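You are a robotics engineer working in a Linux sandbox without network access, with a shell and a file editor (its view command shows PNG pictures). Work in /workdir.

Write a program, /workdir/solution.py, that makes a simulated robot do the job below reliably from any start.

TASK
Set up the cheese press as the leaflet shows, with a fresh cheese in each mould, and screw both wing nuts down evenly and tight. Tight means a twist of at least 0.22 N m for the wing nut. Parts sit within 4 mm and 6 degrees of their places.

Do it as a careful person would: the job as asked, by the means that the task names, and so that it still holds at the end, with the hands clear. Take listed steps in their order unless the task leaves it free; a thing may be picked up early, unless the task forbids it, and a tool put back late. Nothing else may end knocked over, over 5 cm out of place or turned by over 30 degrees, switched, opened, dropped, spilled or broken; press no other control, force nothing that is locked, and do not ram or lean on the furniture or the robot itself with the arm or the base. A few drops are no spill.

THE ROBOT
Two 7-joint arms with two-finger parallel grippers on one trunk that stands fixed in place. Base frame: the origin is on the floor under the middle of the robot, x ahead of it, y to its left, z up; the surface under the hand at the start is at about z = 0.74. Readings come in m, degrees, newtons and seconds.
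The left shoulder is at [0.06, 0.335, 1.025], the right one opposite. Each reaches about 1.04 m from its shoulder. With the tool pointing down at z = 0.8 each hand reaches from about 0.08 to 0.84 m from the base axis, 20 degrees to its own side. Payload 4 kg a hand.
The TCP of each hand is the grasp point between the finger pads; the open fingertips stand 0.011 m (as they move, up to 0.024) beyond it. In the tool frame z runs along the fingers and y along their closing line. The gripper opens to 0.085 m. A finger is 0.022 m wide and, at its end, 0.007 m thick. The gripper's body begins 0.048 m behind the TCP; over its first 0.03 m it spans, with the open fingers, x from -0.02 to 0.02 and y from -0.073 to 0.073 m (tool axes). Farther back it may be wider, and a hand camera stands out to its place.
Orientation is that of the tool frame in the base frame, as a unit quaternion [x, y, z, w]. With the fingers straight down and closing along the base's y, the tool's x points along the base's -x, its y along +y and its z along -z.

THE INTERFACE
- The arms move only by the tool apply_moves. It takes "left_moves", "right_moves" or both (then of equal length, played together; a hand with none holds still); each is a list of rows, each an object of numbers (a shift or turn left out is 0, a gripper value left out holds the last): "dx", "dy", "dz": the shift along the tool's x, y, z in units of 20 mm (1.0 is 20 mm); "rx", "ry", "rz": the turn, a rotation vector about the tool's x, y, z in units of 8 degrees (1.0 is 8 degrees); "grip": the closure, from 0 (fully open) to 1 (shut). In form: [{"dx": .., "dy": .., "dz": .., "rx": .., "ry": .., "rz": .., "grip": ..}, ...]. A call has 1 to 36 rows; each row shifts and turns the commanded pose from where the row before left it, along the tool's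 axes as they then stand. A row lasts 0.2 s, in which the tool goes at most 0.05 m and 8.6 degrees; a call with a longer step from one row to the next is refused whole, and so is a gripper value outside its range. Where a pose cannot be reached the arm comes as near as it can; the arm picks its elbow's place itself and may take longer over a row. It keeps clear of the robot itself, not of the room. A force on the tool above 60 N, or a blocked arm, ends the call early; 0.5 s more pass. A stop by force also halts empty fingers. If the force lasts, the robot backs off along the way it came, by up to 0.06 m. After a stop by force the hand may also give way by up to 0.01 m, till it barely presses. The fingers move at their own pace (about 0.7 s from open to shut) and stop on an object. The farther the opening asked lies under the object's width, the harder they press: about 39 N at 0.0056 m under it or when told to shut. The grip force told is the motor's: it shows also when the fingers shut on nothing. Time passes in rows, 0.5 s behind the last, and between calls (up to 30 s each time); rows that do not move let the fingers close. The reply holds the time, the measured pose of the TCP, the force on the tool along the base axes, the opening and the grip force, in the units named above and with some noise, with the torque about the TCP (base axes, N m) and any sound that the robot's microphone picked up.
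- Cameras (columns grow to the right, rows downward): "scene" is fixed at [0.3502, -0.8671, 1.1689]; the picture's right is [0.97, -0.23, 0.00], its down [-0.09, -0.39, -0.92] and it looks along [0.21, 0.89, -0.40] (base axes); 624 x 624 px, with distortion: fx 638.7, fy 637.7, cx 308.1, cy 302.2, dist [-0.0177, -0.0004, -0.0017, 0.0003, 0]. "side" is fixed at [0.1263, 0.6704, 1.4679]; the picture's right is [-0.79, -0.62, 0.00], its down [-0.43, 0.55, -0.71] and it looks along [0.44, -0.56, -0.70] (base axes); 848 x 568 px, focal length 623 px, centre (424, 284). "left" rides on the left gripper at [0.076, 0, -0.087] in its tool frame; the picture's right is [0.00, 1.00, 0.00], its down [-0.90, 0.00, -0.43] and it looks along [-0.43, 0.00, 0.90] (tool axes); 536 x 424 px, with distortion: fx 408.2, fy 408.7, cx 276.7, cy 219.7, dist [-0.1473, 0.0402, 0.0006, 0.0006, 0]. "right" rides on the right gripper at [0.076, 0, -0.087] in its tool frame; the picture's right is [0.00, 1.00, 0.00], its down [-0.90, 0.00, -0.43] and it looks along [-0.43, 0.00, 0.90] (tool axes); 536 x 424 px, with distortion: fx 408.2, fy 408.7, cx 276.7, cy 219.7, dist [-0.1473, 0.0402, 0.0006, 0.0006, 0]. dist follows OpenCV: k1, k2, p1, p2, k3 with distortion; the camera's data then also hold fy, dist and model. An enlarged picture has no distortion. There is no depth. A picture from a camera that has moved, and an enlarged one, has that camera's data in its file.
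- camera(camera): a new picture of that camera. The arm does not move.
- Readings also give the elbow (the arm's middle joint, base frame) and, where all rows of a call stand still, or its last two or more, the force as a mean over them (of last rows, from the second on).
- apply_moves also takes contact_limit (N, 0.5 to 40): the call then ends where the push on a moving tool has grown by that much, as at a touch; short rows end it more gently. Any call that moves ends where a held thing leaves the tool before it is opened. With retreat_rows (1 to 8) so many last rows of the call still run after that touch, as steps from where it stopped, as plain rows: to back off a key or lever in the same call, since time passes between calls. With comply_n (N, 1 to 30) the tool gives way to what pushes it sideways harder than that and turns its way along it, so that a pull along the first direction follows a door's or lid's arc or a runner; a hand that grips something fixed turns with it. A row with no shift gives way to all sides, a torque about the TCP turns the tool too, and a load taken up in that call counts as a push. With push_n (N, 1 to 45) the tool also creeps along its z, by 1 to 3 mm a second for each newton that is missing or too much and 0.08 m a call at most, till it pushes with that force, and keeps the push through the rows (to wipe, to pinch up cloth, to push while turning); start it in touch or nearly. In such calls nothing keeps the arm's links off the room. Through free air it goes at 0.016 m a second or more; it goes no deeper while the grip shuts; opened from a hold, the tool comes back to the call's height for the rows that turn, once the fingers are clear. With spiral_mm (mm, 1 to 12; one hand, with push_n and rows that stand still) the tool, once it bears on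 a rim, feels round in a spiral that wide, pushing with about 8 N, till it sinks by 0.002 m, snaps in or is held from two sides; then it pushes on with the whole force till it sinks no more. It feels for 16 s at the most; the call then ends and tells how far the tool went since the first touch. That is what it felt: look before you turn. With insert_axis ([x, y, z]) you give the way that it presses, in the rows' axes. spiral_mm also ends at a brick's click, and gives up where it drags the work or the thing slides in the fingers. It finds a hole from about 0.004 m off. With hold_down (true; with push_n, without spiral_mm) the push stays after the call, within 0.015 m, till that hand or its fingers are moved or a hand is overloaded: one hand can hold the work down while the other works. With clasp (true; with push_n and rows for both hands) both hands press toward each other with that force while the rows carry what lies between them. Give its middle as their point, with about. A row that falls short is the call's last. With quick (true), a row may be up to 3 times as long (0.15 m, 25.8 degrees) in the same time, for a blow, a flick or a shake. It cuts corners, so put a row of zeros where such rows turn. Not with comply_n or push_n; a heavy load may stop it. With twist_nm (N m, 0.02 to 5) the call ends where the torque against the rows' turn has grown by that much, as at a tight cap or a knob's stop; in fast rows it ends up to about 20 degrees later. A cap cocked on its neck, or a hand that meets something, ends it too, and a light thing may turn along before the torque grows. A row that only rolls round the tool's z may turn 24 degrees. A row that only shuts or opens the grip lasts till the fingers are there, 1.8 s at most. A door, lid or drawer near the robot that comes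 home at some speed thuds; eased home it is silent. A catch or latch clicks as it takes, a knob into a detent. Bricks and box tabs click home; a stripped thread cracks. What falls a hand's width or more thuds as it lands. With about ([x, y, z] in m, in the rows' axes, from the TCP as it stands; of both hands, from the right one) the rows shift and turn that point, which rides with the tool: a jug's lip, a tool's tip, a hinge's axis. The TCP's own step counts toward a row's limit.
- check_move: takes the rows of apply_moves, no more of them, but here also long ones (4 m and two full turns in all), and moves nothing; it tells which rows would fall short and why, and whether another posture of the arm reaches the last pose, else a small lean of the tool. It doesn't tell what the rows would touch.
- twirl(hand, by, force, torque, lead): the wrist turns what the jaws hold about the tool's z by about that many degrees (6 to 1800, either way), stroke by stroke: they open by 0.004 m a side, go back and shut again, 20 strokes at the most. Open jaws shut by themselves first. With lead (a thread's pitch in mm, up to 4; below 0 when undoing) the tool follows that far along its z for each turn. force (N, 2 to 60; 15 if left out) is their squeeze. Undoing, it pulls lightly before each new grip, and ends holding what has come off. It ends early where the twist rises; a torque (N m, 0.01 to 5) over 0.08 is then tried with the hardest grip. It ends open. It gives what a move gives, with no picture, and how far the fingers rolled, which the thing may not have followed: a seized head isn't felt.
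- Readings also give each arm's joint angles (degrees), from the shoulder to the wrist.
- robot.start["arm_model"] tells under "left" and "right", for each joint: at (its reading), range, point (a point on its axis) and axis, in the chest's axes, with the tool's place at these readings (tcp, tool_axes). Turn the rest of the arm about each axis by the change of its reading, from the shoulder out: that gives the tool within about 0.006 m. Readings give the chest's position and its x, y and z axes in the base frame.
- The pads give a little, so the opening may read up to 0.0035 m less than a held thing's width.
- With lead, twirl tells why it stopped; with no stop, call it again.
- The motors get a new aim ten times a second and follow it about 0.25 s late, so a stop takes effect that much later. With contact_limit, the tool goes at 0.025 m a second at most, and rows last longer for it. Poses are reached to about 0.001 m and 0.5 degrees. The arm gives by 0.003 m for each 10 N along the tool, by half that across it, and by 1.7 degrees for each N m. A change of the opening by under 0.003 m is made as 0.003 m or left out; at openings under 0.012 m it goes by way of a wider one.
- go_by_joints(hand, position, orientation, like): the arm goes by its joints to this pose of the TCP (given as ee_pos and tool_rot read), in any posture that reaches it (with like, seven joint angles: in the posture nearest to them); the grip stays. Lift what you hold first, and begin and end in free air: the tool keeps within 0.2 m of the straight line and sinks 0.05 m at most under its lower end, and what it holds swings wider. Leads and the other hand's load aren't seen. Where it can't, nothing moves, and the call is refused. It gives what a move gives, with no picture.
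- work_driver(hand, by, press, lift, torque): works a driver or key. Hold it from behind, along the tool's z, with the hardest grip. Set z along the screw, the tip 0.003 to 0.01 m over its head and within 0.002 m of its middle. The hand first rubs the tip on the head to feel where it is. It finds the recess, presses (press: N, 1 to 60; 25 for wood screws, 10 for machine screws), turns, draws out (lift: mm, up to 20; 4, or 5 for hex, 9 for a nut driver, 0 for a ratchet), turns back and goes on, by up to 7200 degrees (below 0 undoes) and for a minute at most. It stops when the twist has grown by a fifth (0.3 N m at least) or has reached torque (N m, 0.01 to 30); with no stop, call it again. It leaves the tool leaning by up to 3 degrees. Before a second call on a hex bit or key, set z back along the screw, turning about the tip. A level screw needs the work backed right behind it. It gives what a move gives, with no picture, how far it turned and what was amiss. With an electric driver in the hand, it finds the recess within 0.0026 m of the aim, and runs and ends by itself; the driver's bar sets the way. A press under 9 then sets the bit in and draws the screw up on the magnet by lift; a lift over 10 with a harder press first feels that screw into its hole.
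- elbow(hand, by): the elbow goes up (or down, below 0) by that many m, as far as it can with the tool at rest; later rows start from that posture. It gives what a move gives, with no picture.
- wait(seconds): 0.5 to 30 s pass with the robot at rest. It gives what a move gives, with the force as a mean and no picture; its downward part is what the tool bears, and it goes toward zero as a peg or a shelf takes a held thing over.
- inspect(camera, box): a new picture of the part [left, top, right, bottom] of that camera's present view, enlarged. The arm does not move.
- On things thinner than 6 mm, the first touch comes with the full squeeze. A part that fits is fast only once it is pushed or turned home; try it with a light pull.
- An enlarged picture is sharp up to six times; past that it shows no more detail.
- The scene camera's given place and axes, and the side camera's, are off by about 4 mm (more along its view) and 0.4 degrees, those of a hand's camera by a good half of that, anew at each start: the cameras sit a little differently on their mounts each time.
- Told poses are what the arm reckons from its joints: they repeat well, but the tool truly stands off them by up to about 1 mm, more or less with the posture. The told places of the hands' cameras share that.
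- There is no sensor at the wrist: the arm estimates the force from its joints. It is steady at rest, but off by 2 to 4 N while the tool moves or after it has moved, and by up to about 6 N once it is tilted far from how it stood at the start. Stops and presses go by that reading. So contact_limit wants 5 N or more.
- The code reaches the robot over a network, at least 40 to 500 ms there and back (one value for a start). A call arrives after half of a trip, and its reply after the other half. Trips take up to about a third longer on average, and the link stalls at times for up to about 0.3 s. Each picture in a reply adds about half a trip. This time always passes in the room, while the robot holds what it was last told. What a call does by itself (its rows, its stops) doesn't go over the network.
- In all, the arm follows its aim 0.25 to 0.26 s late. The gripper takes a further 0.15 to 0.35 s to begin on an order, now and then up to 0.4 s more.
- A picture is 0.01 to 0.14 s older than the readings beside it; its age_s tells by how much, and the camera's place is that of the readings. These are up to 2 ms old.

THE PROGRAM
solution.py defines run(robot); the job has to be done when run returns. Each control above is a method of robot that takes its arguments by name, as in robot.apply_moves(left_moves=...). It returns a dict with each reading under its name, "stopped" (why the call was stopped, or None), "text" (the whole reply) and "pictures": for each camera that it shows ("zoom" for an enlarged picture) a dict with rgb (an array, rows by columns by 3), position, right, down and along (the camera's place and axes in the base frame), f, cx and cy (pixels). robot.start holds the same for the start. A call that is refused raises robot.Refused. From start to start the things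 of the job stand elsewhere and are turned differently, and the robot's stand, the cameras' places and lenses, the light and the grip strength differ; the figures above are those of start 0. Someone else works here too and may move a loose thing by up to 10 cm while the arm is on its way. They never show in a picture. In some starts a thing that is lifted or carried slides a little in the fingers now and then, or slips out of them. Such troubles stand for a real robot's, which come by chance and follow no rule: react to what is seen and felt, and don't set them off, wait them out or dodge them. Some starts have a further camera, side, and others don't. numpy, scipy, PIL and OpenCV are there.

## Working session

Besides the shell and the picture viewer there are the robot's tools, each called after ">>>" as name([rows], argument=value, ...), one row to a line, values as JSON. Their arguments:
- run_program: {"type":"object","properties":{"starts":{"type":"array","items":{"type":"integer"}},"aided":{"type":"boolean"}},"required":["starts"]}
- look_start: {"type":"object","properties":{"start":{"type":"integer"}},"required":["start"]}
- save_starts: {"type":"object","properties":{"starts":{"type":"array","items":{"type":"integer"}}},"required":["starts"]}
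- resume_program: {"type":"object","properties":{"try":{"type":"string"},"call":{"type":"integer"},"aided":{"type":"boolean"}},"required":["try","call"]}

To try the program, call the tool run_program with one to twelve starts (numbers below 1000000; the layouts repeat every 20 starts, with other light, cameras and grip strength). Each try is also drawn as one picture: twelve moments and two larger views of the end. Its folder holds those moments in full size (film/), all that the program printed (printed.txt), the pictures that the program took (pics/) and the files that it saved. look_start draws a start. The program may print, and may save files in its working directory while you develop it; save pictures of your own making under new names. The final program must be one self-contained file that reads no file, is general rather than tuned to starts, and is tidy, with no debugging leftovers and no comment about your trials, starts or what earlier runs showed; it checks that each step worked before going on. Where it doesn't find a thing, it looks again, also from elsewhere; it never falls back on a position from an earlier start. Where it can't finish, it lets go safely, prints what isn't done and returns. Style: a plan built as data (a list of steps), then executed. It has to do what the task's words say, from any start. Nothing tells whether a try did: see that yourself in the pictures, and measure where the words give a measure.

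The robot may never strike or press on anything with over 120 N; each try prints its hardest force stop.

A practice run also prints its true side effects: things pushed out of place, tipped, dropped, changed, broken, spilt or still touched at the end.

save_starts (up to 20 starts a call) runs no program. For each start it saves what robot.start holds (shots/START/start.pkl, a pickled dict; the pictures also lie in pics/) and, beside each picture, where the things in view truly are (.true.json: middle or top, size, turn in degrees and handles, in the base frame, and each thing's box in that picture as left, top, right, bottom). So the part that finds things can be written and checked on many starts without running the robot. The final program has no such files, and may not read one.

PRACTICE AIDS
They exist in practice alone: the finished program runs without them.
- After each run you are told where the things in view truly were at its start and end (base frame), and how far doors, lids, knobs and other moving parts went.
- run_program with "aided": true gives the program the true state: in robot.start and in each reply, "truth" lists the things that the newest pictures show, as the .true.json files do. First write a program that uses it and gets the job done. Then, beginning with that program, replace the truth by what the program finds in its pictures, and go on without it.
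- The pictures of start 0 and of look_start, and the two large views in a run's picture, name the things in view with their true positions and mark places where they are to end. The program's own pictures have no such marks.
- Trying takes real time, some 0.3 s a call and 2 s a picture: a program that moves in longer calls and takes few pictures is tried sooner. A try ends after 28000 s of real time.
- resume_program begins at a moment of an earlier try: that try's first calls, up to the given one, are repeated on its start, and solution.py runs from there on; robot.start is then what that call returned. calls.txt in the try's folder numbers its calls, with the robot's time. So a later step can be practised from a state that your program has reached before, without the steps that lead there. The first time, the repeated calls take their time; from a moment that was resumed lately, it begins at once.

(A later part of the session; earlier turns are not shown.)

```bash
cd /workdir; cat src/e_room.py src/f_planner.py
```

```text
# ------------------------------------------------------------------------------------ the room

STOCK = [BASE, LEAFLET, BAR, PAN, BOARD] + 2 * [MOULD, CHEESE, FOLLOWER, PUSHER, WASHER, NUT]
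CELL = 0.004
# The heights over the table of the faces on which a part may lie, and with those between them.
LEVELS = [height * MM for height in (0, 26, 38, 82, 88, 94, 124, 144)]
LIFTS = sorted(LEVELS + [height * MM for height in (13, 52, 67, 109, 155)])
CORNER, FAR_CORNER = np.array([0.15, -0.68]), np.array([1.1, 0.68])


class Thing:
    """A thing on the table; its pose is None while it is not known or the thing is in a hand.
    After a fall it may lie awry: on anything, and only roughly as in its rest."""

    def __init__(self, kind, pose=None, rest=UPRIGHT):
        self.kind, self.pose, self.rest = kind, pose, rest
        self.fitted, self.awry, self.last_seen = False, False, None

    @property
    def skin(self):
        return self.pose(self.kind.shape.skin)

    def lose(self, near=None):
        self.last_seen, self.pose = self.pose.p if near is None else near, None
        self.fitted = self.awry = False

    def lie_awry(self, pose):
        """Notes a pose with the rest that is nearest to it, in which the part's x axis is the level one."""
        rests = [rest for rest in (*self.kind.rests, *self.kind.tumbles) if rest is not ON_POST]
        self.rest, self.awry = min(rests, key=lambda rest: abs(rest.tilt - pose.tilt)), True
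        tipped = Pose(pose.p, spin(Z, bearing(pose.R[:, 2]) - 90) @ spin(X, -pose.tilt))
        self.pose = pose if not self.rest.tilt else likest(self.kind, pose, tipped) if self.kind.period else tipped


def look_alikes(period, pose, rest=UPRIGHT):
    """The poses in which a part looks the same as in this one."""
    return [pose] if rest.tilt else [pose @ Pose(R=spin(Z, yaw)) for yaw in range(0, 360, period or 15)]


def likest(kind, pose, model, rest=UPRIGHT):
    return max(look_alikes(kind.period, pose, rest), key=lambda alike: np.trace(alike.R.T @ model.R))


def levelled(pose, rest):
    """The pose without any lean, or without any roll about its own axis for a part that lies."""
    if not rest.tilt:
        return Pose.flat(*pose.p, pose.yaw)
    hub = pose(rest.local(rest.p[2] * Z))
    return Pose.flat(*(hub - rest.p[2] * Z), bearing(pose.R[:, 2]) - 90) @ rest


def cells(points):
    return np.round((points[..., :2].clip(CORNER, FAR_CORNER - CELL) - CORNER) / CELL).astype(np.int32)


def footprints(clouds):
    """A floor plan with each cloud's convex outline filled in."""
    plan = np.zeros(cells(FAR_CORNER)[::-1] + 1, np.uint8)
    for cloud in clouds:
        cv2.fillConvexPoly(plan, cv2.convexHull(cells(cloud)), 1)
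    return plan


def plan_values(plan, points):
    return plan[tuple(cells(points).T[::-1])]


class Room:
    """What is known of the things on the table."""

    def __init__(self):
        self.things = [Thing(kind) for kind in STOCK]
        self.base, self.washer_rest = self.things[0], Thing(REST)
        self.press = []
        self.add_to_press(self.base)
        self.table, self.sides = np.zeros((0, 3)), (0.0, 0.0)
        self.mirages = []

    def known(self, without=()):
        return [thing for thing in (*self.things, self.washer_rest) if thing.pose and thing not in without]

    def loose(self, kind):
        return [thing for thing in self.things if thing.kind is kind and not thing.fitted]

    def nearest(self, kind, point):
        return min((part for part in self.press if part.kind is kind), key=lambda part: norm(part.pose.p - point))

    def part(self, kind, side):
        """The press's part of this kind on the left (1) or right (-1)."""
        return self.nearest(kind, self.base.pose(side * ROD * X))

    def screens(self, target=None):
        """What may hide the target; the base does not hide its own rods."""
        without = [target, self.base] if target and target.kind is ROD_END else [target]
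        return [(thing.kind.shape, thing.pose) for thing in self.known(without)]

    def obstacles(self, without=()):
        return Obstacles([thing.skin for thing in self.known(without)], self.sides)

    def add_rods(self):
        self.base.pose = likest(BASE, self.base.pose, Pose(R=spin(Z, 90)))
        for side in (-1, 1):
            self.add_to_press(Thing(ROD_END, self.base.pose @ Pose((side * ROD, 0, ROD_TOP))))

    def add_to_press(self, thing):
        thing.fitted = True
        self.press.append(thing)

    def place(self, thing, pose):
        """Notes a thing's pose; the press moves as a whole, and the washers' rest with a washer on it."""
        move = pose @ thing.pose.inverse()
        if thing.fitted and thing.kind is NUT:
            far_rod = 2 * self.base.pose.p - thing.pose.p
            swing = wrap(bearing(pose.p - far_rod) - bearing(thing.pose.p - far_rod))
            move = Pose(pose.p - thing.pose.p).turned(swing * Z, pose.p)
        if thing.fitted:
            for part in self.press:
                part.pose = move @ part.pose
        elif thing.rest is ON_POST and self.washer_rest.pose and norm(pose.p - thing.pose.p) > 0.003:
            self.washer_rest.pose = move @ self.washer_rest.pose
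        thing.pose = pose

    def take_stock(self, views, wanted, least, low=CORNER, high=FAR_CORNER):
        """Searches views from above for the wanted things, which must not be known at present."""
        chart, finds = Chart(views, low, high), []
        for kind in dict.fromkeys(thing.kind for thing in wanted):
            for rest in kind.rests:
                for score, guess in chart.search(kind, rest, 2 * STOCK.count(kind) + 1):
                    if score > 0.1 and not self.accounted_for(kind, guess):
                        found = fit(views, kind.shape, guess, on_table(kind, rest, 0.006, 6), self.screens())
                        finds.append((np.sqrt(score * found.quality), kind, rest, found.pose))
        for score, kind, rest, pose in sorted(finds, key=lambda find: -find[0]):
            missing = [thing for thing in wanted if thing.kind is kind and not thing.pose]
            taken = footprints(thing.skin for thing in self.known([self.washer_rest]))
            if missing and score > least and plan_values(taken, pose(kind.shape.skin)).mean() < 0.3:
                missing[0].pose, missing[0].rest = pose, rest
        posts = [thing.pose.p for thing in self.loose(WASHER) if thing.pose and thing.rest is ON_POST]
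        if len(posts) == 2 and norm(posts[0] - posts[1]) < 0.06:
            self.washer_rest.pose = Pose.flat(*np.mean(posts, 0)[:2], TABLE, bearing(posts[0] - posts[1]))
        self.note_table()

    def find_stray(self, views, thing, least, low=CORNER, high=FAR_CORNER, lifts=(0,)):
        """Searches views from above for a thing that may have come to lie in any way, at any of the lifts."""
        kind, chart, finds = thing.kind, Chart(views, low, high), []
        guesses = [(score, guess, rest, rest in kind.rests and lift in LEVELS)
                   for rest in (*kind.rests, *kind.tumbles) for lift in (lifts[:1] if rest is ON_POST else lifts)
                   for score, guess in chart.search(kind, rest, 3, lift) if not self.accounted_for(kind, guess)]
        for score, guess, rest, plain in sorted(guesses, key=lambda guess: -guess[0])[:16]:
            for awry in (False, True) if plain else (True,):
                free = anyhow(kind, guess, 0.008, 14) if awry else on_table(kind, rest, 0.006, 6)
                found = fit(views, kind.shape, guess, free, self.screens())
                merit = np.sqrt(max(score, 0) * found.quality * min(1, found.seen / len(views) / 0.4))
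                if not self.accounted_for(kind, found.pose):
                    finds.append((merit if awry else 1.1 * merit, found.pose, rest, awry))
        merit, pose, rest, awry = max(finds, key=lambda find: find[0], default=(0, None, None, None))
        if merit > least:
            thing.pose, thing.rest = pose, rest
            if awry:
                thing.lie_awry(pose)

    def accounted_for(self, kind, pose):
        """Whether a known thing of the kind is at that place, or close looks have found none there."""
        middle = kind.shape.bounds.mean(0)
        return (any(norm(thing.pose(middle) - pose(middle)) < 0.025 for thing in self.known() if thing.kind is kind)
                or sum(sort is kind and norm(seen(middle) - pose(middle)) < 0.012 for sort, seen in self.mirages) > 1)

    def note_table(self):
        """All between the places where parts have been seen is table; furniture may stand close beside that."""
        points = np.vstack([self.table] + [thing.skin for thing in self.known() if thing.kind is not LEAFLET])
        if len(points):
            right = points[:, 1].min() - (0.02 if len(self.table) else 0.09)
            self.sides = min(self.sides[0], right), max(self.sides[1], points[:, 1].max() + 0.02)
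            self.table = points[cv2.convexHull(points[:, :2].astype(np.float32), returnPoints=False).ravel()]

    def free_table(self, without=()):
        """A floor plan of how far each place on the table is from the nearest thing."""
        things = footprints(thing.skin for thing in self.known(without))
        return cv2.distanceTransform(1 - things, cv2.DIST_L2, 3) * CELL * footprints([self.table])

    def detour(self, line):
        """The bend that keeps a load over free table and away from the rods, as far as that is worth it."""
        gaps, rods = self.free_table(), self.base.pose(np.outer((-1, 1), ROD * X))

        def risk(bend):
            points = line + bend
            by_rod = norm(points[:, None, :2] - rods[:, :2]).min(1) < 0.09
            risks = 1 + 3 * (plan_values(gaps, points) < 0.025) + 4 * by_rod + 99 * (points[:, 0] < 0.27)
            return risks[1:] @ norm(np.diff(points, axis=0))

        bulges = itertools.product(np.arange(-4, 3) * 0.04, np.arange(-2, 3) * 0.04, [0])
        return min((np.outer(4 * SHARES * (1 - SHARES), bulge) for bulge in bulges), key=risk)

    def free_spots(self, thing, rest):
        """Lists of poses in which the thing could be set down, one list for each place, the best place first."""
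        gaps, skin = self.free_table([thing]), thing.kind.shape.skin[::3]
        period = 360 if rest.tilt else thing.kind.period
        spots = []
        for x, y in itertools.product(np.arange(0.28, 0.7, 0.025), np.arange(-0.35, 0.36, 0.05)):
            poses = [Pose.flat(x, y, TABLE, yaw) @ rest for yaw in range(0, period or 1, 30)]
            rooms = [plan_values(gaps, pose(skin)).min() for pose in poses]
            if max(rooms) > 0.012:
                merit = min(max(rooms), 0.07) - 0.08 * np.hypot(x - 0.42, y)
                spots.append((merit, [pose for pose, room in zip(poses, rooms) if room > 0.012]))
        return [poses for _, poses in sorted(spots, key=lambda spot: -spot[0])]


class Obstacles:
    """Points that a hand has to keep clear of, with the table and whatever stands to both sides of the parts."""

    def __init__(self, clouds, sides):
        self.points, self.sides = np.vstack([np.zeros((0, 3))] + clouds).T.astype(np.float32, order="C"), sides

    def gaps(self, tool, boxes, floor=TABLE):
        """For each box riding on the tool, how far it is from the nearest obstacle."""
        centres, halves = (boxes[:, 1] + boxes[:, 0]) / 2, (boxes[:, 1] - boxes[:, 0]) / 2
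        lows, highs = (tool(centres) + sign * halves @ np.abs(tool.R.T) for sign in (-1, 1))
        beside = np.minimum(lows[:, 1] - self.sides[0], self.sides[1] - highs[:, 1])
        gaps = np.minimum(lows[:, 2] - floor, np.maximum(beside, lows[:, 2] - TABLE - 0.24))
        near = ((self.points > lows.min(0)[:, None] - 0.035) & (self.points < highs.max(0)[:, None] + 0.035)).all(0)
        if near.any():
            x, y, z = (np.abs(along - centre[:, None]) - half[:, None]
                       for along, centre, half in zip(tool.local(self.points[:, near].T).T, centres.T, halves.T))
            gaps = np.minimum(gaps, np.maximum(np.maximum(x, y), z).min(1))
        return gaps

    def squeeze(self, tool, opening):
        """How cramped the empty hand is at a pose; infinite if it may touch something."""
        spare = self.gaps(tool, hand_boxes(opening)) - BOX_MARGINS
        return np.inf if spare.min() < 0 else 0.5 * ((1 - spare / 0.012).clip(0) ** 2)[::2].sum()


# ------------------------------------------------------------------------------ grips and carries

# Widths between the pads: of the part, on the way to it, as asked for when holding, and to let go.
Jaws = namedtuple("Jaws", "width opening squeeze release")
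# The tool's pose in the part's frame, the point it pinches, and whether the part can be fitted from this grip.
Grip = namedtuple("Grip", "tool point jaws cost fine")
# A pose to bring a part to: how high it starts to go in, how far above it it is let go, and its turn on the way in.
Goal = namedtuple("Goal", "pose rest entry drop swing fine", defaults=(0.0, 0.0, 0.0, False))
Carry = namedtuple("Carry", "cost hand thing grip pick goal")

APPROACH, HOVER = 0.035, 0.008
DISC = "the follower's disc"
# The greatest tilts at which parts may be let go and still fall onto their feet.
SLANTS = {NUT: (28,), MOULD: (28,), CHEESE: (28,), PUSHER: (28,), FOLLOWER: (28, 45, 55), WASHER: (28, 45), BAR: (45,)}
JAWS = {kind: Jaws(*np.array(widths) * MM) for kind, widths in {
    PAN: (2, 25, 0, 20), BOARD: (14, 35, 0, 30), MOULD: (60, 80, 0, 70), CHEESE: (51, 72, 49.6, 62),
    FOLLOWER: (16, 35, 0, 28), PUSHER: (38, 58, 0, 50), BAR: (34, 47, 0, 45), WASHER: (28, 44, 0, 38),
    NUT: (48, 64, 0, 60), DISC: (52, 72, 0, 64)}.items()}


def pinches(point, yaws, floor, jaws, rest=UPRIGHT, rolls=(0,), cost=0.0, fine=True):
    """Grips on a point of a resting part, in millimetres, with the pads' lowest corner at the height floor."""
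    point = np.array(point) * MM
    for yaw, pitch, roll in itertools.product(yaws, (0, 10, -10, 20, -20, 30, -30), rolls):
        R = spin(spin(Z, yaw)[:, 0], roll) @ pointing(yaw, pitch)
        corner = PAD_HALF * abs(R[2, 0]) + (jaws.opening / 2 + 0.007) * abs(R[2, 1])
        depth = (point[2] - floor * MM - corner) / -R[2, 2]
        tool = rest.inverse() @ Pose(point + (depth - fingertip(jaws.width)) * R[:, 2], R)
        awkward = cost + 0.04 * abs(pitch) + 0.02 * max(0, -pitch) + 0.1 * abs(roll)
        if depth > 0:
            yield Grip(tool, rest.local(point), jaws, awkward, fine and abs(pitch) <= 20 and not roll)


def bar_grips():
    for side, (offset, cost) in itertools.product((-1, 1), ((50, 0.0), (70, 0.8), (100, 1.5))):
        point, yaw = (side * offset, 0, 13), 90 + 90 * side
        yield from pinches(point, [yaw], 2.5, JAWS[BAR], UPRIGHT, (0, 7, -7, 14, -14), cost, offset < 80)
        yield from pinches(point, [yaw + 180], 2.5, JAWS[BAR], UPRIGHT, (0, 7, -7, 14, -14), cost + 0.5, False)


def lying_nut_grips(rest, length):
    """Endwise, to move the nut, and by its wing tips, of which one may lie right on the table."""
    endwise = Jaws(length * MM, 0.036, 0.0, 0.028)
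    yield from pinches((0, -3, 9), (0, 180), 1.5, endwise, rest, cost=1.0, fine=False)
    for slant, side in itertools.product((0,) if rest is NUT_ROLLED else range(-30, 51, 10), (1, -1)):
        R = pointing(90 * side, slant * side)
        edge, y = (-side, max(3.5, 12 - 0.3 * slant)) if slant > 0 else (side, -5 - 0.2 * slant)
        tool = Pose(np.array([0, y, 0.4]) * MM - R @ (edge * PAD_HALF, 0, fingertip(JAWS[NUT].width)), R)
        yield Grip(rest.inverse() @ tool, 0.015 * Z, JAWS[NUT], 0.01 * (50 - slant) + 0.3 * (side < 0), False)


def tumbled_grips(kind, rest, height, jaws):
    """Across a round part that has tipped over, at a point on its axis; best slanted from its top's side."""
    point = height * MM * Z
    for slant, side, depth in itertools.product(range(-45, 61, 15), (1, -1), (0.008, 0.004)):
        R = pointing(90 * side, slant * side)
        tool = Pose(rest(point) + (depth - fingertip(jaws.width)) * R[:, 2], R)
        cost = 0.01 * abs(slant - rest.tilt / 2) + 0.3 * (side < 0) + 0.5 * (depth < 0.008)
        yield Grip(rest.inverse() @ tool, point, jaws, cost, False)


GRIPS = {key: sorted(grips, key=lambda grip: grip.cost) for key, grips in {
    (PAN, UPRIGHT): [*pinches((20, 46, 13), [180], 7, JAWS[PAN]), *pinches((-20, 46, 13), [0], 7, JAWS[PAN])],
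    (BOARD, UPRIGHT): pinches((0, 0, 26), range(0, 180, 30), 17, JAWS[BOARD]),
    (MOULD, UPRIGHT): pinches((0, 0, 38), [0], 25, JAWS[MOULD]),
    (CHEESE, UPRIGHT): pinches((0, 0, 37), [0], 29, JAWS[CHEESE]),
    (FOLLOWER, UPRIGHT): pinches((0, 0, 23), [0], 15, JAWS[FOLLOWER]),
    (PUSHER, UPRIGHT): pinches((0, 0, 20), [0], 10, JAWS[PUSHER]),
    (BAR, UPRIGHT): bar_grips(),
    (WASHER, ON_POST): pinches((0, 0, 2), [0], -4, JAWS[WASHER]),
    (WASHER, UPRIGHT): pinches((0, 0, 3.5), [0], 1.1, JAWS[WASHER]),
    (NUT, UPRIGHT): pinches((0, 0, 14), [90], 5, JAWS[NUT]),
    (NUT, NUT_LYING): lying_nut_grips(NUT_LYING, 16),
    (NUT, NUT_ROLLED): lying_nut_grips(NUT_ROLLED, 16.5),
    (NUT, NUT_SLUMPED): lying_nut_grips(NUT_SLUMPED, 18.8),
    (BAR, *BAR.tumbles): [grip for x in (-40, 0, 40) for grip in pinches(
        (x, 0, 26), (0, 180), 17, Jaws(0.02, 0.04, 0.0, 0.05), *BAR.tumbles, fine=False)],
    **{(kind, rest): tumbled_grips(kind, rest, height, JAWS[like])
       for kind, height, like in ((MOULD, 36, MOULD), (CHEESE, 30, CHEESE), (FOLLOWER, 6, DISC), (PUSHER, 20, PUSHER),
                                  (WASHER, 2, WASHER)) for rest in kind.tumbles}}.items()}


def resting_pose(goal, held):
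    """The tool's pose that brings a part, held at this pose, to where it is let go."""
    return (goal.pose @ held.inverse()).shifted(goal.drop * Z)


class Planner:
    """Chooses hand, grip and goal for one thing, by way of free spots on the table if need be."""

    def __init__(self, room, hands, thing, failures):
        self.room, self.hands, self.thing, self.failures = room, hands, thing, failures
        self.obstacles = room.obstacles([thing])

    def cheapest(self, hand, options, opening):
        """The cost and the choice of the best option: a choice, its own cost, and the tool's poses for it."""
        strained = []
        for choice, cost, tools in options:
            if hand.strain(tools[0]) < np.inf:
                cost += sum(norm(tools[0].p - failed.p) < 0.03 and norm(turn_of(tools[0].R.T @ failed.R)) < 25
                            for failed in self.failures)
                strained.append((cost + max(map(hand.strain, tools)), choice, tools))
        best = np.inf, None
        for cost, choice, tools in sorted(strained, key=lambda option: option[0]):
            above = [tools[0].shifted(rise * Z) for rise in (0.025, 0.055, 0.085, 0.12)]
            for share, poses in (1, tools), (0.5, above):
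                if cost < best[0]:
                    cost += share * max(self.obstacles.squeeze(tool, opening) for tool in poses)
            if cost < best[0]:
                best = cost, choice
        return best

    def best_pick(self, hand, grip, pose, rest):
        options = [(part, 0.0, [part @ grip.tool, (part @ grip.tool).shifted(APPROACH * Z)])
                   for part in look_alikes(self.thing.kind.period, pose, rest)]
        return self.cheapest(hand, options, grip.jaws.opening)

    def ways_to(self, goal):
        """The goals that come to the same as this one. A part that is let go at a slant settles on its foot."""
        kind = self.thing.kind
        slants = SLANTS[kind] if self.thing.rest.tilt and goal.rest is UPRIGHT and not goal.fine else ()
        slanted = [kind.tipped(slant) for slant in slants]
        for pose in look_alikes(0 if goal.swing else kind.period, goal.pose, goal.rest):
            yield goal._replace(pose=pose)
            for rest in slanted:
                yield goal._replace(pose=pose @ Pose(R=rest.R), drop=rest.p[2] + 0.0006)

    def best_goal(self, hand, grip, held, goals):
        options = []
        for goal in (way for goal in goals if grip.fine or not goal.fine for way in self.ways_to(goal)):
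            tool = resting_pose(goal, held)
            tools = [tool, tool.shifted((goal.entry + HOVER) * Z)]
            tools += [tool.turned(-share * goal.swing * Z, goal.pose.p) for share in (0.5, 1) if goal.swing]
            options.append((goal, 0.017 * goal.pose.tilt * (goal.rest is UPRIGHT), tools))
        return self.cheapest(hand, options, grip.jaws.release)

    def best_carry(self, pose, rest, goals, memory):
        """The cheapest single carry from a pose to one of the goals; memory keeps what the goals cost."""
        best = Carry(np.inf, *[None] * 5)
        for grip, hand in itertools.product(GRIPS[self.thing.kind, rest], self.hands):
            key = hand, grip.tool.p.tobytes(), grip.tool.R.tobytes(), grip.fine
            if grip.cost >= best.cost or memory.get(key, [0])[0] + grip.cost >= best.cost:
                continue
            cost, part = self.best_pick(hand, grip, pose, rest)
            if grip.cost + cost < best.cost:
                if key not in memory:
                    memory[key] = self.best_goal(hand, grip, grip.tool.inverse(), goals)
                if grip.cost + cost + memory[key][0] < best.cost:
                    best = Carry(grip.cost + cost + memory[key][0], hand, self.thing, grip, part, memory[key][1])
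        return best

    def free_spots(self, rest):
        """Goals on the table, place by place. The fingers reach below a washer, so it is let go higher."""
        drop = 0.0055 if self.thing.kind is WASHER else 0.0
        return [[Goal(pose, rest, drop=drop) for pose in poses] for poses in self.room.free_spots(self.thing, rest)[:40]]

    def stepping_stones(self, goals, rest, limit):
        """Free spots from which one carry leads to one of the goals."""
        stones, memory, places = [], {}, 0
        for spots in self.free_spots(rest):
            good = [spot for spot in spots if self.best_carry(spot.pose, rest, goals, memory).cost < limit]
            stones, places = stones + good, places + bool(good)
            if places == 5:
                break
        return stones

    def on_its_side(self):
        """The rest in which the thing is put down if it cannot be stood up at once."""
        if self.thing.kind is NUT:
            return [NUT_ROLLED] * bool(self.thing.rest.tilt)
        return [rest for rest in self.thing.kind.tumbles if abs(rest.tilt - 90) < 1 and self.thing.rest.tilt]

    def spot_for_load(self, hand):
        """A free spot on the table on which the hand can put what it holds."""
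        for rest in (UPRIGHT, *self.on_its_side()):
            options = [self.best_goal(hand, hand.load.grip, hand.load.pose, spots) for spots in self.free_spots(rest)]
            ranked = [(cost + 0.03 * rank, goal) for rank, (cost, goal) in enumerate(options) if cost < np.inf]
            if ranked:
                return min(ranked, key=lambda option: option[0])[1]
        raise GiveUp(f"there is no room to put the {self.thing.kind.name} down")

    def next_carry(self, seat):
        """The first of the fewest carries that bring the thing to its seat, with easy ones preferred."""
        thing = self.thing
        for limit in (3.5, 6.0, np.inf):
            goals = [seat]
            for rest in (UPRIGHT, *self.on_its_side(), None):
                carry = self.best_carry(thing.pose, thing.rest, goals, {})
                if carry.cost < limit:
                    return carry._replace(cost=carry.cost + 10 * (not carry.goal.fine) + 10 * bool(carry.goal.rest.tilt))
                if rest is None:
                    break
                goals = self.stepping_stones(goals, rest, limit)
        return None
```

```bash
cd /workdir; cat src/g_pilot.py src/h_job.py
```

```text
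# ---------------------------------------------------------------------- getting about and looking

OVER_PARTS, OVER_PRESS = TABLE + 0.058, TABLE + ROD_TOP + 0.007
STRAIGHT_DOWN = 25.5
SURVEY = (0.40, 0.14), (0.68, 0.14), (0.68, 0.42), (0.40, 0.42)
SIDESTEPS = sorted(itertools.product((0, 0.02, 0.045, -0.025), (0, -0.03, 0.03, -0.07, 0.07)), key=norm)
CONVINCING, CLEAR = 0.33, 0.55
# How far a held part may turn about its own axes: as a rule, and when it has slid.
PLAY = {PAN: [(0, 0, 0.5), (0, 0, 1.5)], BAR: [(0, 0, 0.5), (0, 0, 1.5)],
        BOARD: [(0, 0, 3), (0, 0, 9)], NUT: [(0, 7, 5), (0, 8, 20)]}


class Missing(Trouble):
    """A thing is not where it was last seen."""

    def __init__(self, thing):
        super().__init__(f"the {thing.kind.name} is not where it was")
        self.thing = thing


class Pilot:
    """Takes the hands round the room without touching anything, and keeps the room up to date."""

    def __init__(self, robot):
        self.hands = Hand(robot, "left", 1), Hand(robot, "right", -1)
        self.room = Room()

    def legs(self, hand, goal):
        """Up, across and down; a load is carried no higher than it takes to clear what is in its way."""
        obstacles, turn = self.room.obstacles(), hand.turn_to(goal)
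        spare = min(0.02, (norm(level(goal.p - hand.aim.p)) + 0.003 * abs(turn)) / 5)
        poses = list(map(hand.line(hand.aim, goal, turn), SHARES))
        line = np.array([pose.p for pose in poses])
        points = line + (self.room.detour(line) if hand.load else 0)
        if hand.load:
            points[:, 2] = line[:, 2].min()
        spares = np.minimum(spare, 0.007 + norm(points[:, None, :2] - points[[0, -1], :2]).min(1) / 6)
        needs = [hand.raised(Pose(point, pose.R), obstacles, TABLE + 2 * spare, least).p[2]
                 for point, pose, least in zip(points, poses, spares)]
        needs[0], needs[-1] = max(needs[0], line[0, 2]), max(needs[-1], line[-1, 2])
        points[:, 2] = (needs - (norm(points[:, None, :2] - points[:, :2]) - 0.035).clip(0)).max(1)
        start, end = Pose(points[0], hand.aim.R), Pose(points[-1], goal.R)
        legs = [hand.way(hand.aim, start, step=0.025), hand.way(hand.aim, goal, turn, detour=points - line),
                hand.way(end, goal, step=0.016)]
        return [leg for leg, rise in zip(legs, (start.p - hand.aim.p, Z, end.p - goal.p)) if rise[2] > 1e-6]

    def go(self, hand, goal, opening=None):
        hand.play([pose for leg in self.legs(hand, goal) for pose in leg + leg[-1:]], opening)

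    def come_over(self, hand, goal):
        """Goes to stand above a pose, if it is more than a small correction away."""
        if norm(level(goal.p - hand.aim.p)) > 0.006:
            self.go(hand, goal.shifted(max(0, hand.aim.p[2] - goal.p[2]) * Z))

    def park(self, hand):
        if not hand.parked:
            self.go(hand, Pose((0.38, 0.44 * hand.side, 1.06), pointing(180)))
            hand.parked = True

    def travel(self, hand, goal, opening=None):
        """Goes to a pose with the other hand out of the way."""
        for other in self.hands:
            if other is not hand:
                self.park(other)
        self.go(hand, goal, opening)

    def vantage(self, hand, work, things, floor, opening=None):
        """A clear pose near the place of work from which the camera tells best where the things are."""
        obstacles, ahead = self.room.obstacles(), unit(level(-work.R[:, 0]))
        best = np.inf, None
        for back, aside in SIDESTEPS:
            tool = work.shifted(aside * np.cross(Z, ahead) - back * ahead)
            cost = 0.006 * np.hypot(back, aside)
            if cost > best[0] - 0.0006:
                break
            tool = hand.leaned(hand.raised(tool, obstacles, floor, 0.002, opening))
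            sight = Sight(hand.lens, tool @ hand.mount, hand.in_the_way(tool, opening))
            for thing in things:
                free = on_table(thing.kind, thing.rest, 0.005, 3)
                trace = Trace(sight, thing.kind.shape, thing.pose, free, self.room.screens(thing))
                seen = trace.weights.sum() / thing.kind.shape.edges[:, 6].sum()
                cost += (3 * doubt_of(thing.kind.shape, thing.pose, free, trace.firmness())
                         + 0.005 * norm(sight.camera.p - thing.pose.p) + 0.003 * max(0, 0.5 - seen)) / len(things)
            best = min(best, (cost, tool), key=lambda option: option[0])
        return best[1]

    def locate(self, views, thing, shift=0.005, turn=3):
        """Corrects a thing's pose from views, the newest of which has to show it."""
        shape, screens, options = thing.kind.shape, self.room.screens(thing), []
        for leeway, merit in (1, 1.15), (2.5, 1):
            for rest in (NUT_LYING, NUT_SLUMPED) if thing.rest.tilt else (thing.rest,):
                guess = thing.pose @ thing.rest.inverse() @ rest
                free = on_table(thing.kind, rest, leeway * shift, leeway * turn)
                if rest is NUT_LYING:
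                    free = np.vstack([free, freedom(turns=[20 * guess.R[:, 2]])])
                found = fit(views[-1:], shape, guess, free, screens)
                options.append((merit * found.quality, found, rest))
            _, found, rest = max(options, key=lambda option: option[0])
            if found.quality > CLEAR:
                break
        if found.quality < CONVINCING or found.doubt > 0.001:
            raise Missing(thing)
        if len(views) > 1:
            found = fit(views, shape, found.pose, on_table(thing.kind, rest, 0.002, 1), screens)
        thing.rest = NUT_ROLLED if rest is NUT_LYING and abs(found.pose.R[2, 0]) > 0.1 else rest
        self.room.place(thing, levelled(found.pose, rest))

    def examine(self, views, thing):
        """Corrects the pose of a loose thing that may not lie as it should."""
        kind, screens = thing.kind, self.room.screens(thing)
        found = fit(views, kind.shape, thing.pose, anyhow(kind, thing.pose, 0.008, 10), screens)
        if not thing.awry:
            plain = fit(views, kind.shape, thing.pose, on_table(kind, thing.rest, 0.005, 6), screens)
            if plain.quality > min(CLEAR, found.quality / 1.25):
                return self.locate(views, thing)
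        if found.quality < CONVINCING or found.doubt > 0.002:
            raise Missing(thing)
        thing.lie_awry(found.pose)

    def look_closely(self, thing, yaw=180):
        """A view of a thing from near by, taken by the empty hand that is nearer to it."""
        hand = min(self.hands, key=lambda hand: (bool(hand.load), norm(hand.shoulder - thing.pose.p)))
        work = Pose(thing.pose.p + 0.06 * Z, pointing(yaw))
        self.travel(hand, self.vantage(hand, work, [thing], OVER_PARTS, 0.07), 0.07)
        return hand.look()[0]

    def check_hold(self, hand, view, tool):
        """Corrects from a view how the part sits in the fingers; tells whether it was made out there."""
        thing, grip, held = hand.load
        pose, pinch = tool @ held, tool(grip.tool.local(grip.point))
        view.screens, fits = view.screens[:1], []
        for shift, swing, play in zip((0.002, 0.008), (1.5, 12), PLAY.get(thing.kind, [(0, 0, 0)] * 2)):
            turns = [swing * tool.R[:, 1]] + [turn for turn in (pose.R * play).T if turn.any()]
            free = freedom([shift * tool.R[:, 0], shift / 2 * tool.R[:, 2], 0.0006 * tool.R[:, 1]], turns, pose.p - pinch)
            fits.append(fit([view], thing.kind.shape, pose, free, self.room.screens(thing)))
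        found = fits[1] if fits[1].quality > 1.08 * fits[0].quality else fits[0]
        if found.quality > CONVINCING:
            hand.load = hand.load._replace(pose=tool.inverse() @ found.pose)
        elif hand.squeeze < 1:
            raise Slipped(f"the {thing.kind.name} is no longer between the fingers")
        view.screens = hand.in_the_way(tool)
        return found.quality > CONVINCING

    def look_down(self, hand, x, y, height):
        """A view from straight above a place."""
        tool = Pose(R=pointing(180, STRAIGHT_DOWN))
        self.travel(hand, tool.shifted((x, y, height) - tool(hand.mount.p)), None if hand.load else FULL_OPENING)
        return hand.look()[0]

    def search_round(self, thing):
        """Looks for a lost thing round where it was, on the table and on top of the other things."""
        near = thing.last_seen
        x, y = near[:2].clip((0.33, -0.5), (0.68, 0.5))
        hand = min(self.hands, key=lambda hand: (bool(hand.load), -hand.side * y))
        y = hand.side * max(hand.side * y, -0.15)
        views = [self.look_down(hand, x + dx, y + dy, 1.17) for dx, dy in ((-0.05, 0.05), (-0.05, -0.05), (0.03, 0))]
        lifts = [lift for lift in LIFTS if TABLE + lift < near[2] + 0.03]
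        self.room.find_stray(views, thing, 0.33, near[:2] - 0.17, near[:2] + 0.17, lifts)

    def search(self, wanted):
        """Looks for things that are not known: first round where they were, then all over, from new places."""
        strays = [thing for thing in wanted if thing.last_seen is not None]
        for thing in strays:
            self.search_round(thing)
        for ahead, outward, least in (0, 0, 0.33), (-0.06, 0.07, 0.29), (0.03, -0.08, 0.25):
            wanted = [thing for thing in wanted if not thing.pose]
            if wanted:
                views = [self.look_down(hand, x + ahead, (y + outward) * hand.side, 1.19)
                         for hand in self.hands for x, y in SURVEY]
                self.room.take_stock(views, [thing for thing in wanted if thing not in strays], least)
                for thing in set(wanted) & set(strays):
                    self.room.find_stray(views, thing, least)
        for thing in strays:
            if thing.pose and thing is not self.room.base:
                self.examine([self.look_closely(thing)], thing)
        return [thing for thing in wanted if not thing.pose]

    def find_press(self):
        """Finds the base again, and with it all that stands on it."""
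        room, before = self.room, self.room.base.pose
        seats = {part: before.inverse() @ part.pose for part in room.press}
        room.base.last_seen = before.p
        for part in seats:
            part.pose = None
        missing = self.search([room.base])
        now = before if missing else likest(BASE, room.base.pose, before)
        for part, seat in seats.items():
            part.pose = now @ seat
        if missing:
            raise GiveUp("the press is nowhere to be seen")


# -------------------------------------------------------------------------------------- the job

# Where a part belongs: on which side, at which place in which part's frame, and by which parts it is aimed.
Seat = namedtuple("Seat", "kind side support at guides floors entry drop swing")

FORK, FORK_HEIGHT, FORK_PLAY, FORK_LEAD = 0.022, 0.007, 38.8, 12.0
WRIST_SWEEP = 135


class Job:
    """The steps of the job. After a Trouble, each can be taken up again from the state that it left."""

    def __init__(self, robot):
        self.pilot = Pilot(robot)
        self.room, self.hands = self.pilot.room, self.pilot.hands
        self.failures, self.misses = [], 0

    def planner(self, thing):
        return Planner(self.room, self.hands, thing, self.failures)

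    def take_stock(self):
        for hand in self.hands:
            hand.rise(max(0, 1.09 - hand.aim.p[2]), 0.03)
            hand.calibrate()
        missing = self.pilot.search([thing for thing in self.room.things if not thing.pose])
        names = [thing.kind.name for thing in missing if thing.kind is not LEAFLET]
        if names:
            raise GiveUp("nowhere to be seen: " + ", ".join(names))
        self.room.add_rods()

    # ---- picking up

    def choose(self, seat):
        """The next carry toward the seat: of a part that is in the way, or else of the one that is easiest."""
        carries = [self.planner(thing).next_carry(self.goal_of(seat)) for thing in self.room.loose(seat.kind) if thing.pose]
        if not any(carries):
            raise GiveUp(f"no hand can get at the {seat.kind.name}")
        return min(filter(None, carries), key=lambda carry: (carry.thing.last_seen is None, carry.cost))

    def pick_up(self, carry):
        """Takes the part, unless a close look shows it too far off for the grip that was planned."""
        hand, thing, grip, jaws = carry.hand, carry.thing, carry.grip, carry.grip.jaws
        rest, tool = thing.rest, carry.pick @ grip.tool
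        self.failures.append(tool)
        vantage = self.pilot.vantage(hand, tool.shifted(APPROACH * Z), [thing], OVER_PARTS, jaws.opening)
        self.pilot.travel(hand, vantage, jaws.opening)
        if thing.awry:
            self.pilot.examine([hand.look()[0]], thing)
        else:
            self.pilot.locate([hand.look()[0]], thing, 0.007, 10)
        part = likest(thing.kind, thing.pose, carry.pick, rest)
        if thing.rest is not rest or norm(part.p - carry.pick.p) > 0.007 or norm(turn_of(part.R.T @ carry.pick.R)) > 9:
            self.failures.pop()
            return False
        tool = part @ grip.tool
        self.pilot.come_over(hand, tool)
        if hand.feel(tool, 8) > 0.002:
            raise Trouble(f"the fingers met something on their way to the {thing.kind.name}")
        if not hand.grasp(jaws):
            width = hand.opening
            hand.open_to(jaws.opening)
            if width < jaws.width / 2:
                raise Missing(thing)
            raise Trouble(f"the fingers shut to {width / MM:.1f} mm on the {thing.kind.name}")
        hand.load = Load(thing, grip, grip.tool.inverse().shifted(hand.pose.local(tool.p) * (1, 0, 1)))
        thing.lose()
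        self.failures.pop()
        hand.rise(APPROACH)
        return True

    # ---- putting down

    def goal_of(self, seat):
        support = self.room.part(seat.support, seat.side).pose
        return Goal(support @ Pose(seat.at), UPRIGHT, seat.entry, seat.drop, seat.swing, True)

    def line_up(self, hand, goal, seat):
        """Looks at the part and its seat together, from above each of the seat's floors, and corrects the goal."""
        turn, views = self.goal_of(seat).pose.inverse() @ goal.pose, []
        for floor in seat.floors:
            hover = resting_pose(goal, hand.load.pose).shifted((goal.entry + HOVER) * Z)
            guides = [self.room.nearest(kind, hover.p) for kind in seat.guides]
            self.pilot.travel(hand, self.pilot.vantage(hand, hover, guides, floor))
            view, tool = hand.look()
            if not self.pilot.check_hold(hand, view, tool):
                raise Trouble(f"the {seat.kind.name} is not made out between the fingers")
            views.append(view)
            for guide in guides:
                self.pilot.locate(views, guide)
            goal = goal._replace(pose=self.goal_of(seat).pose @ turn)
        return goal

    def lower(self, hand, goal):
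        """Feels the part down into place, and sees on the way that it has not caught on an edge."""
        kind, rest = hand.load.thing.kind, resting_pose(goal, hand.load.pose)
        self.pilot.come_over(hand, rest)
        stages = [(goal.entry - 0.007, 0.003), (0, 0.006)] if goal.entry > 0.015 else [(0, 0.003 if goal.fine else 0.006)]
        for height, allowed in stages:
            if hand.feel(rest.shifted((height - 0.0006) * Z)) > 0.0022 and kind in (WASHER, NUT) and goal.fine:
                hand.wriggle()
                rod = self.room.nearest(ROD_END, goal.pose.p)
                self.room.place(rod, rod.pose.shifted(level(hand.pose(hand.load.pose.p) - rod.pose.p)))
            view, tool = hand.look()
            self.pilot.check_hold(hand, view, tool)
            above = ((tool @ hand.load.pose)(kind.shape.skin) - goal.pose(kind.shape.skin))[:, 2] - goal.drop - height
            if above.max() > allowed:
                raise Trouble(f"the {kind.name} stays {above.max() / MM:.1f} mm above its place")

    def let_go(self, hand, goal):
        thing, grip, held = hand.load
        pose = levelled(hand.pose @ held, goal.rest)
        thing.pose = pose.shifted((goal.pose.p[2] - pose.p[2]) * Z)
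        thing.rest, hand.load = goal.rest, None
        hand.open_to(grip.jaws.release)
        hand.rise(0.03)
        return thing

    def set_down(self, hand, goal):
        """Puts the held part on the table."""
        self.failures.append(resting_pose(goal, hand.load.pose))
        self.pilot.travel(hand, resting_pose(goal, hand.load.pose).shifted((OVER_PARTS - TABLE) * Z))
        self.pilot.check_hold(hand, *hand.look())
        self.lower(hand, goal)
        self.failures.pop()
        self.let_go(hand, goal)

    def seated(self, thing, seat):
        """Counts a loose part to the press if it sits in the seat."""
        place = self.goal_of(seat).pose
        if not thing.pose or norm(level(thing.pose.p - place.p)) > 0.0035:
            return False
        turn = wrap(thing.pose.yaw - place.yaw, thing.kind.period) if thing.kind.period and not seat.swing else 0
        if abs(thing.pose.p[2] - place.p[2]) > 0.003 or max(abs(turn), thing.pose.tilt) > 5:
            return False
        thing.pose = Pose.flat(*thing.pose.p[:2], place.p[2], likest(thing.kind, thing.pose, place).yaw)
        thing.rest, thing.awry = UPRIGHT, False
        self.room.add_to_press(thing)
        return True

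    def confirm(self, hand, thing, seat):
        """Sees that the part which was let go sits in its place; if it seems not to, looks from another side too."""
        self.pilot.travel(hand, self.pilot.vantage(hand, hand.aim, [thing], TABLE))
        views, expected = [hand.look()[0]], thing.pose
        with contextlib.suppress(Missing):
            self.pilot.examine(views, thing)
            if self.seated(thing, seat):
                return
        thing.pose, thing.rest, thing.awry = expected, UPRIGHT, False
        views.append(self.pilot.look_closely(thing, 130 if yaw_and_lean(hand.aim.R)[0] < 0 else 230))
        self.pilot.examine(views, thing)
        if not self.seated(thing, seat):
            raise Trouble(f"the {thing.kind.name} does not sit in its place")

    def fit_part(self, seat):
        """Brings a part to its seat, by way of the table if it has to be turned or to change hands."""
        for _ in range(10):
            hand = next((hand for hand in self.hands if hand.load), None)
            if hand:
                thing, grip, held = hand.load
                _, goal = self.planner(thing).best_goal(hand, grip, held, [self.goal_of(seat)])
                if not goal or self.misses >= 4:
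                    goal = self.planner(thing).spot_for_load(hand)
            else:
                parts = self.room.loose(seat.kind)
                if self.pilot.search([thing for thing in parts if not thing.pose]):
                    raise GiveUp(f"a {seat.kind.name} is nowhere to be seen")
                if any(self.seated(thing, seat) for thing in parts):
                    return
                carry = self.choose(seat)
                hand, goal, self.misses = carry.hand, carry.goal, 0
                if not self.pick_up(carry):
                    continue
            if not goal.fine:
                self.set_down(hand, goal)
                continue
            nudge = 0.001 * spin(Z, 120 * self.misses)[:, 0] * bool(self.misses)
            self.misses += 1
            goal = self.line_up(hand, goal, seat)
            self.lower(hand, goal._replace(pose=goal.pose.shifted(nudge)))
            if not seat.swing:
                return self.confirm(hand, self.let_go(hand, goal), seat)
            hand.screw_on(seat.swing)
            return self.room.add_to_press(self.let_go(hand, goal))
        raise Trouble(f"the {seat.kind.name} gets no nearer to its place")

    # ---- screwing down

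    def fork_pose(self, hand, nut):
        """The nearly shut fingers astride the nut's wings, with room for a long turn of the wrist."""
        hub = nut.pose.p + (FORK_HEIGHT + 0.006) * Z
        poses = [hand.leaned(Pose(hub + (fingertip(FORK) - 0.006) * Z, pointing(nut.pose.yaw - FORK_LEAD + half)), hub)
                 for half in (0, 180)]
        return max(poses, key=lambda pose: (hand.heading(pose) - WRIST_SWEEP) % 360)

    def stroke(self, nut, degrees, pace, twist):
        """Drives the nut round by at most so many degrees; gives the twist that stopped it, or else 0."""
        hand = min(self.hands, key=lambda hand: max(0.68, norm(hand.arm(self.fork_pose(hand, nut)))) + 0.001 * hand.parked)
        self.pilot.travel(hand, self.fork_pose(hand, nut).shifted(0.024 * Z), FORK)
        self.pilot.locate([hand.look()[0]], nut, 0.004, 25)
        fork = self.fork_pose(hand, nut)
        if hand.feel(fork) > 0.003:
            raise Trouble("the fingers do not get astride the wing nut")
        slack = FORK_PLAY - FORK_LEAD
        degrees = min(degrees, hand.heading(fork) + WRIST_SWEEP - slack)
        hand.play(hand.roll(slack - 6, 8))
        free = hand.torque[2]
        stopped = hand.play(hand.roll(degrees + 6, pace), twist_nm=twist)
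        loaded = hand.torque[2]
        rolled = wrap(yaw_and_lean(fork.R)[0] - yaw_and_lean(hand.pose.R)[0] - 150) + 150
        turned = max(0, rolled - slack)
        nut.pose = nut.pose.turned(-turned * Z).shifted(-turned / 360 * THREAD_PITCH * Z)
        eased = hand.roll(-12, 6)
        hand.play(eased + hand.way(eased[-1], eased[-1].shifted(0.024 * Z), step=0.012))
        return loaded - (free + hand.torque[2]) / 2 if stopped else 0.0

    def run_down(self, side):
        """Spins a nut down to just above its washer."""
        nut, height = self.room.part(NUT, side), self.room.part(WASHER, side).pose.p[2] + 0.0046
        while (degrees := (nut.pose.p[2] - height) / THREAD_PITCH * 360) > 30:
            if self.stroke(nut, degrees, 20, 0.6):
                raise Trouble("the wing nut met a twist on its way down")

    def tighten(self, degrees, pace, twist, rounds):
        """Gives the nuts short turns by turns, till the twist has stopped both for so many rounds."""
        firm = 0
        for _ in range(16):
            twists = [self.stroke(self.room.part(NUT, side), degrees, pace, twist) for side in BOTH]
            firm = firm + 1 if min(twists) > twist / 2 else 0
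            if firm == rounds:
                return print("twist at the nuts: " + ", ".join(f"{value:.2f} N m" for value in twists))
        raise GiveUp("the wing nuts do not get tight")

    def stand_clear(self):
        for hand in self.hands:
            self.pilot.park(hand)

    # ---- when something goes wrong

    def recover(self, trouble):
        """Backs off from the work, and forgets what has turned out wrong."""
        for hand in self.hands:
            if hand.load and isinstance(trouble, Slipped):
                thing, grip, held = hand.load
                thing.lose((hand.pose @ held).p)
                hand.load = None
                hand.open_to(grip.jaws.opening)
            if not hand.parked and not isinstance(trouble, Missing):
                hand.rise(0.04)
        if isinstance(trouble, Missing) and trouble.thing.fitted:
            self.pilot.find_press()
        elif isinstance(trouble, Missing):
            self.room.mirages.append((trouble.thing.kind, trouble.thing.pose))
            trouble.thing.lose()

    def perform(self, step, setbacks):
        trouble = None
        for _ in range(TRIES):
            try:
                if trouble:
                    self.recover(trouble)
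                return step.action(self, *step.details)
            except setbacks as setback:
                trouble = setback
                print(f"{step.words}: {trouble}")
        raise GiveUp(f"it went wrong {TRIES} times")

    def put_load_down(self):
        for hand in self.hands:
            if hand.load:
                self.set_down(hand, self.planner(hand.load.thing).spot_for_load(hand))
        self.stand_clear()


# ------------------------------------------------------------------------------------- the plan

Step = namedtuple("Step", "words action details")

TRIES = 12
SIDES = {-1: "right ", 0: "", 1: "left "}


def fittings(kind, sides, support, x, z, entry, guides=None, floors=(TABLE,), drop=0, swing=0):
    """The steps that fit a part on each side, with the lengths in millimetres."""
    return [Step(f"fit the {SIDES[side]}{kind.name}", Job.fit_part, [
        Seat(kind, side, support, (side * x * MM, 0, z * MM), guides or [support], floors, entry * MM, drop * MM, swing)])
        for side in sides]


MIDDLE, BOTH = (0,), (-1, 1)
PLAN = [
    Step("find the parts", Job.take_stock, []),
    *fittings(PAN, MIDDLE, BASE, x=0, z=26, entry=8, floors=(OVER_PRESS, TABLE)),
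    *fittings(BOARD, MIDDLE, PAN, x=0, z=4, entry=16),
    *fittings(MOULD, BOTH, BOARD, x=46, z=8, entry=5),
    *fittings(CHEESE, BOTH, MOULD, x=0, z=0, entry=27, drop=23),
    *fittings(FOLLOWER, BOTH, MOULD, x=0, z=44, entry=6),
    *fittings(PUSHER, BOTH, FOLLOWER, x=0, z=12, entry=19),
    *fittings(BAR, MIDDLE, BASE, x=0, z=124, entry=34, guides=[BASE, ROD_END]),
    *fittings(WASHER, BOTH, ROD_END, x=0, z=-14, entry=8, drop=6, guides=[BAR, ROD_END]),
    *fittings(NUT, BOTH, ROD_END, x=0, z=-3.4, entry=4, swing=120, guides=[WASHER, ROD_END]),
    *[Step(f"run the {SIDES[side]}wing nut down", Job.run_down, [side]) for side in BOTH],
    Step("draw both nuts snug", Job.tighten, [100, 3, 0.3, 1]),
    Step("tighten both nuts", Job.tighten, [40, 1.2, 0.5, 2]),
    Step("take the hands away", Job.stand_clear, []),
]


def run(robot):
    job, setbacks = Job(robot), (Trouble, robot.Refused)
    for number, step in enumerate(PLAN):
        try:
            job.perform(step, setbacks)
        except GiveUp as reason:
            print(f"Giving up: {reason}. Not done: " + "; ".join(left.words for left in PLAN[number:]))
            with contextlib.suppress(GiveUp):
                job.perform(Step("let go", Job.put_load_down, []), setbacks)
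            return
    print("The press is set up and both wing nuts are tight.")
```

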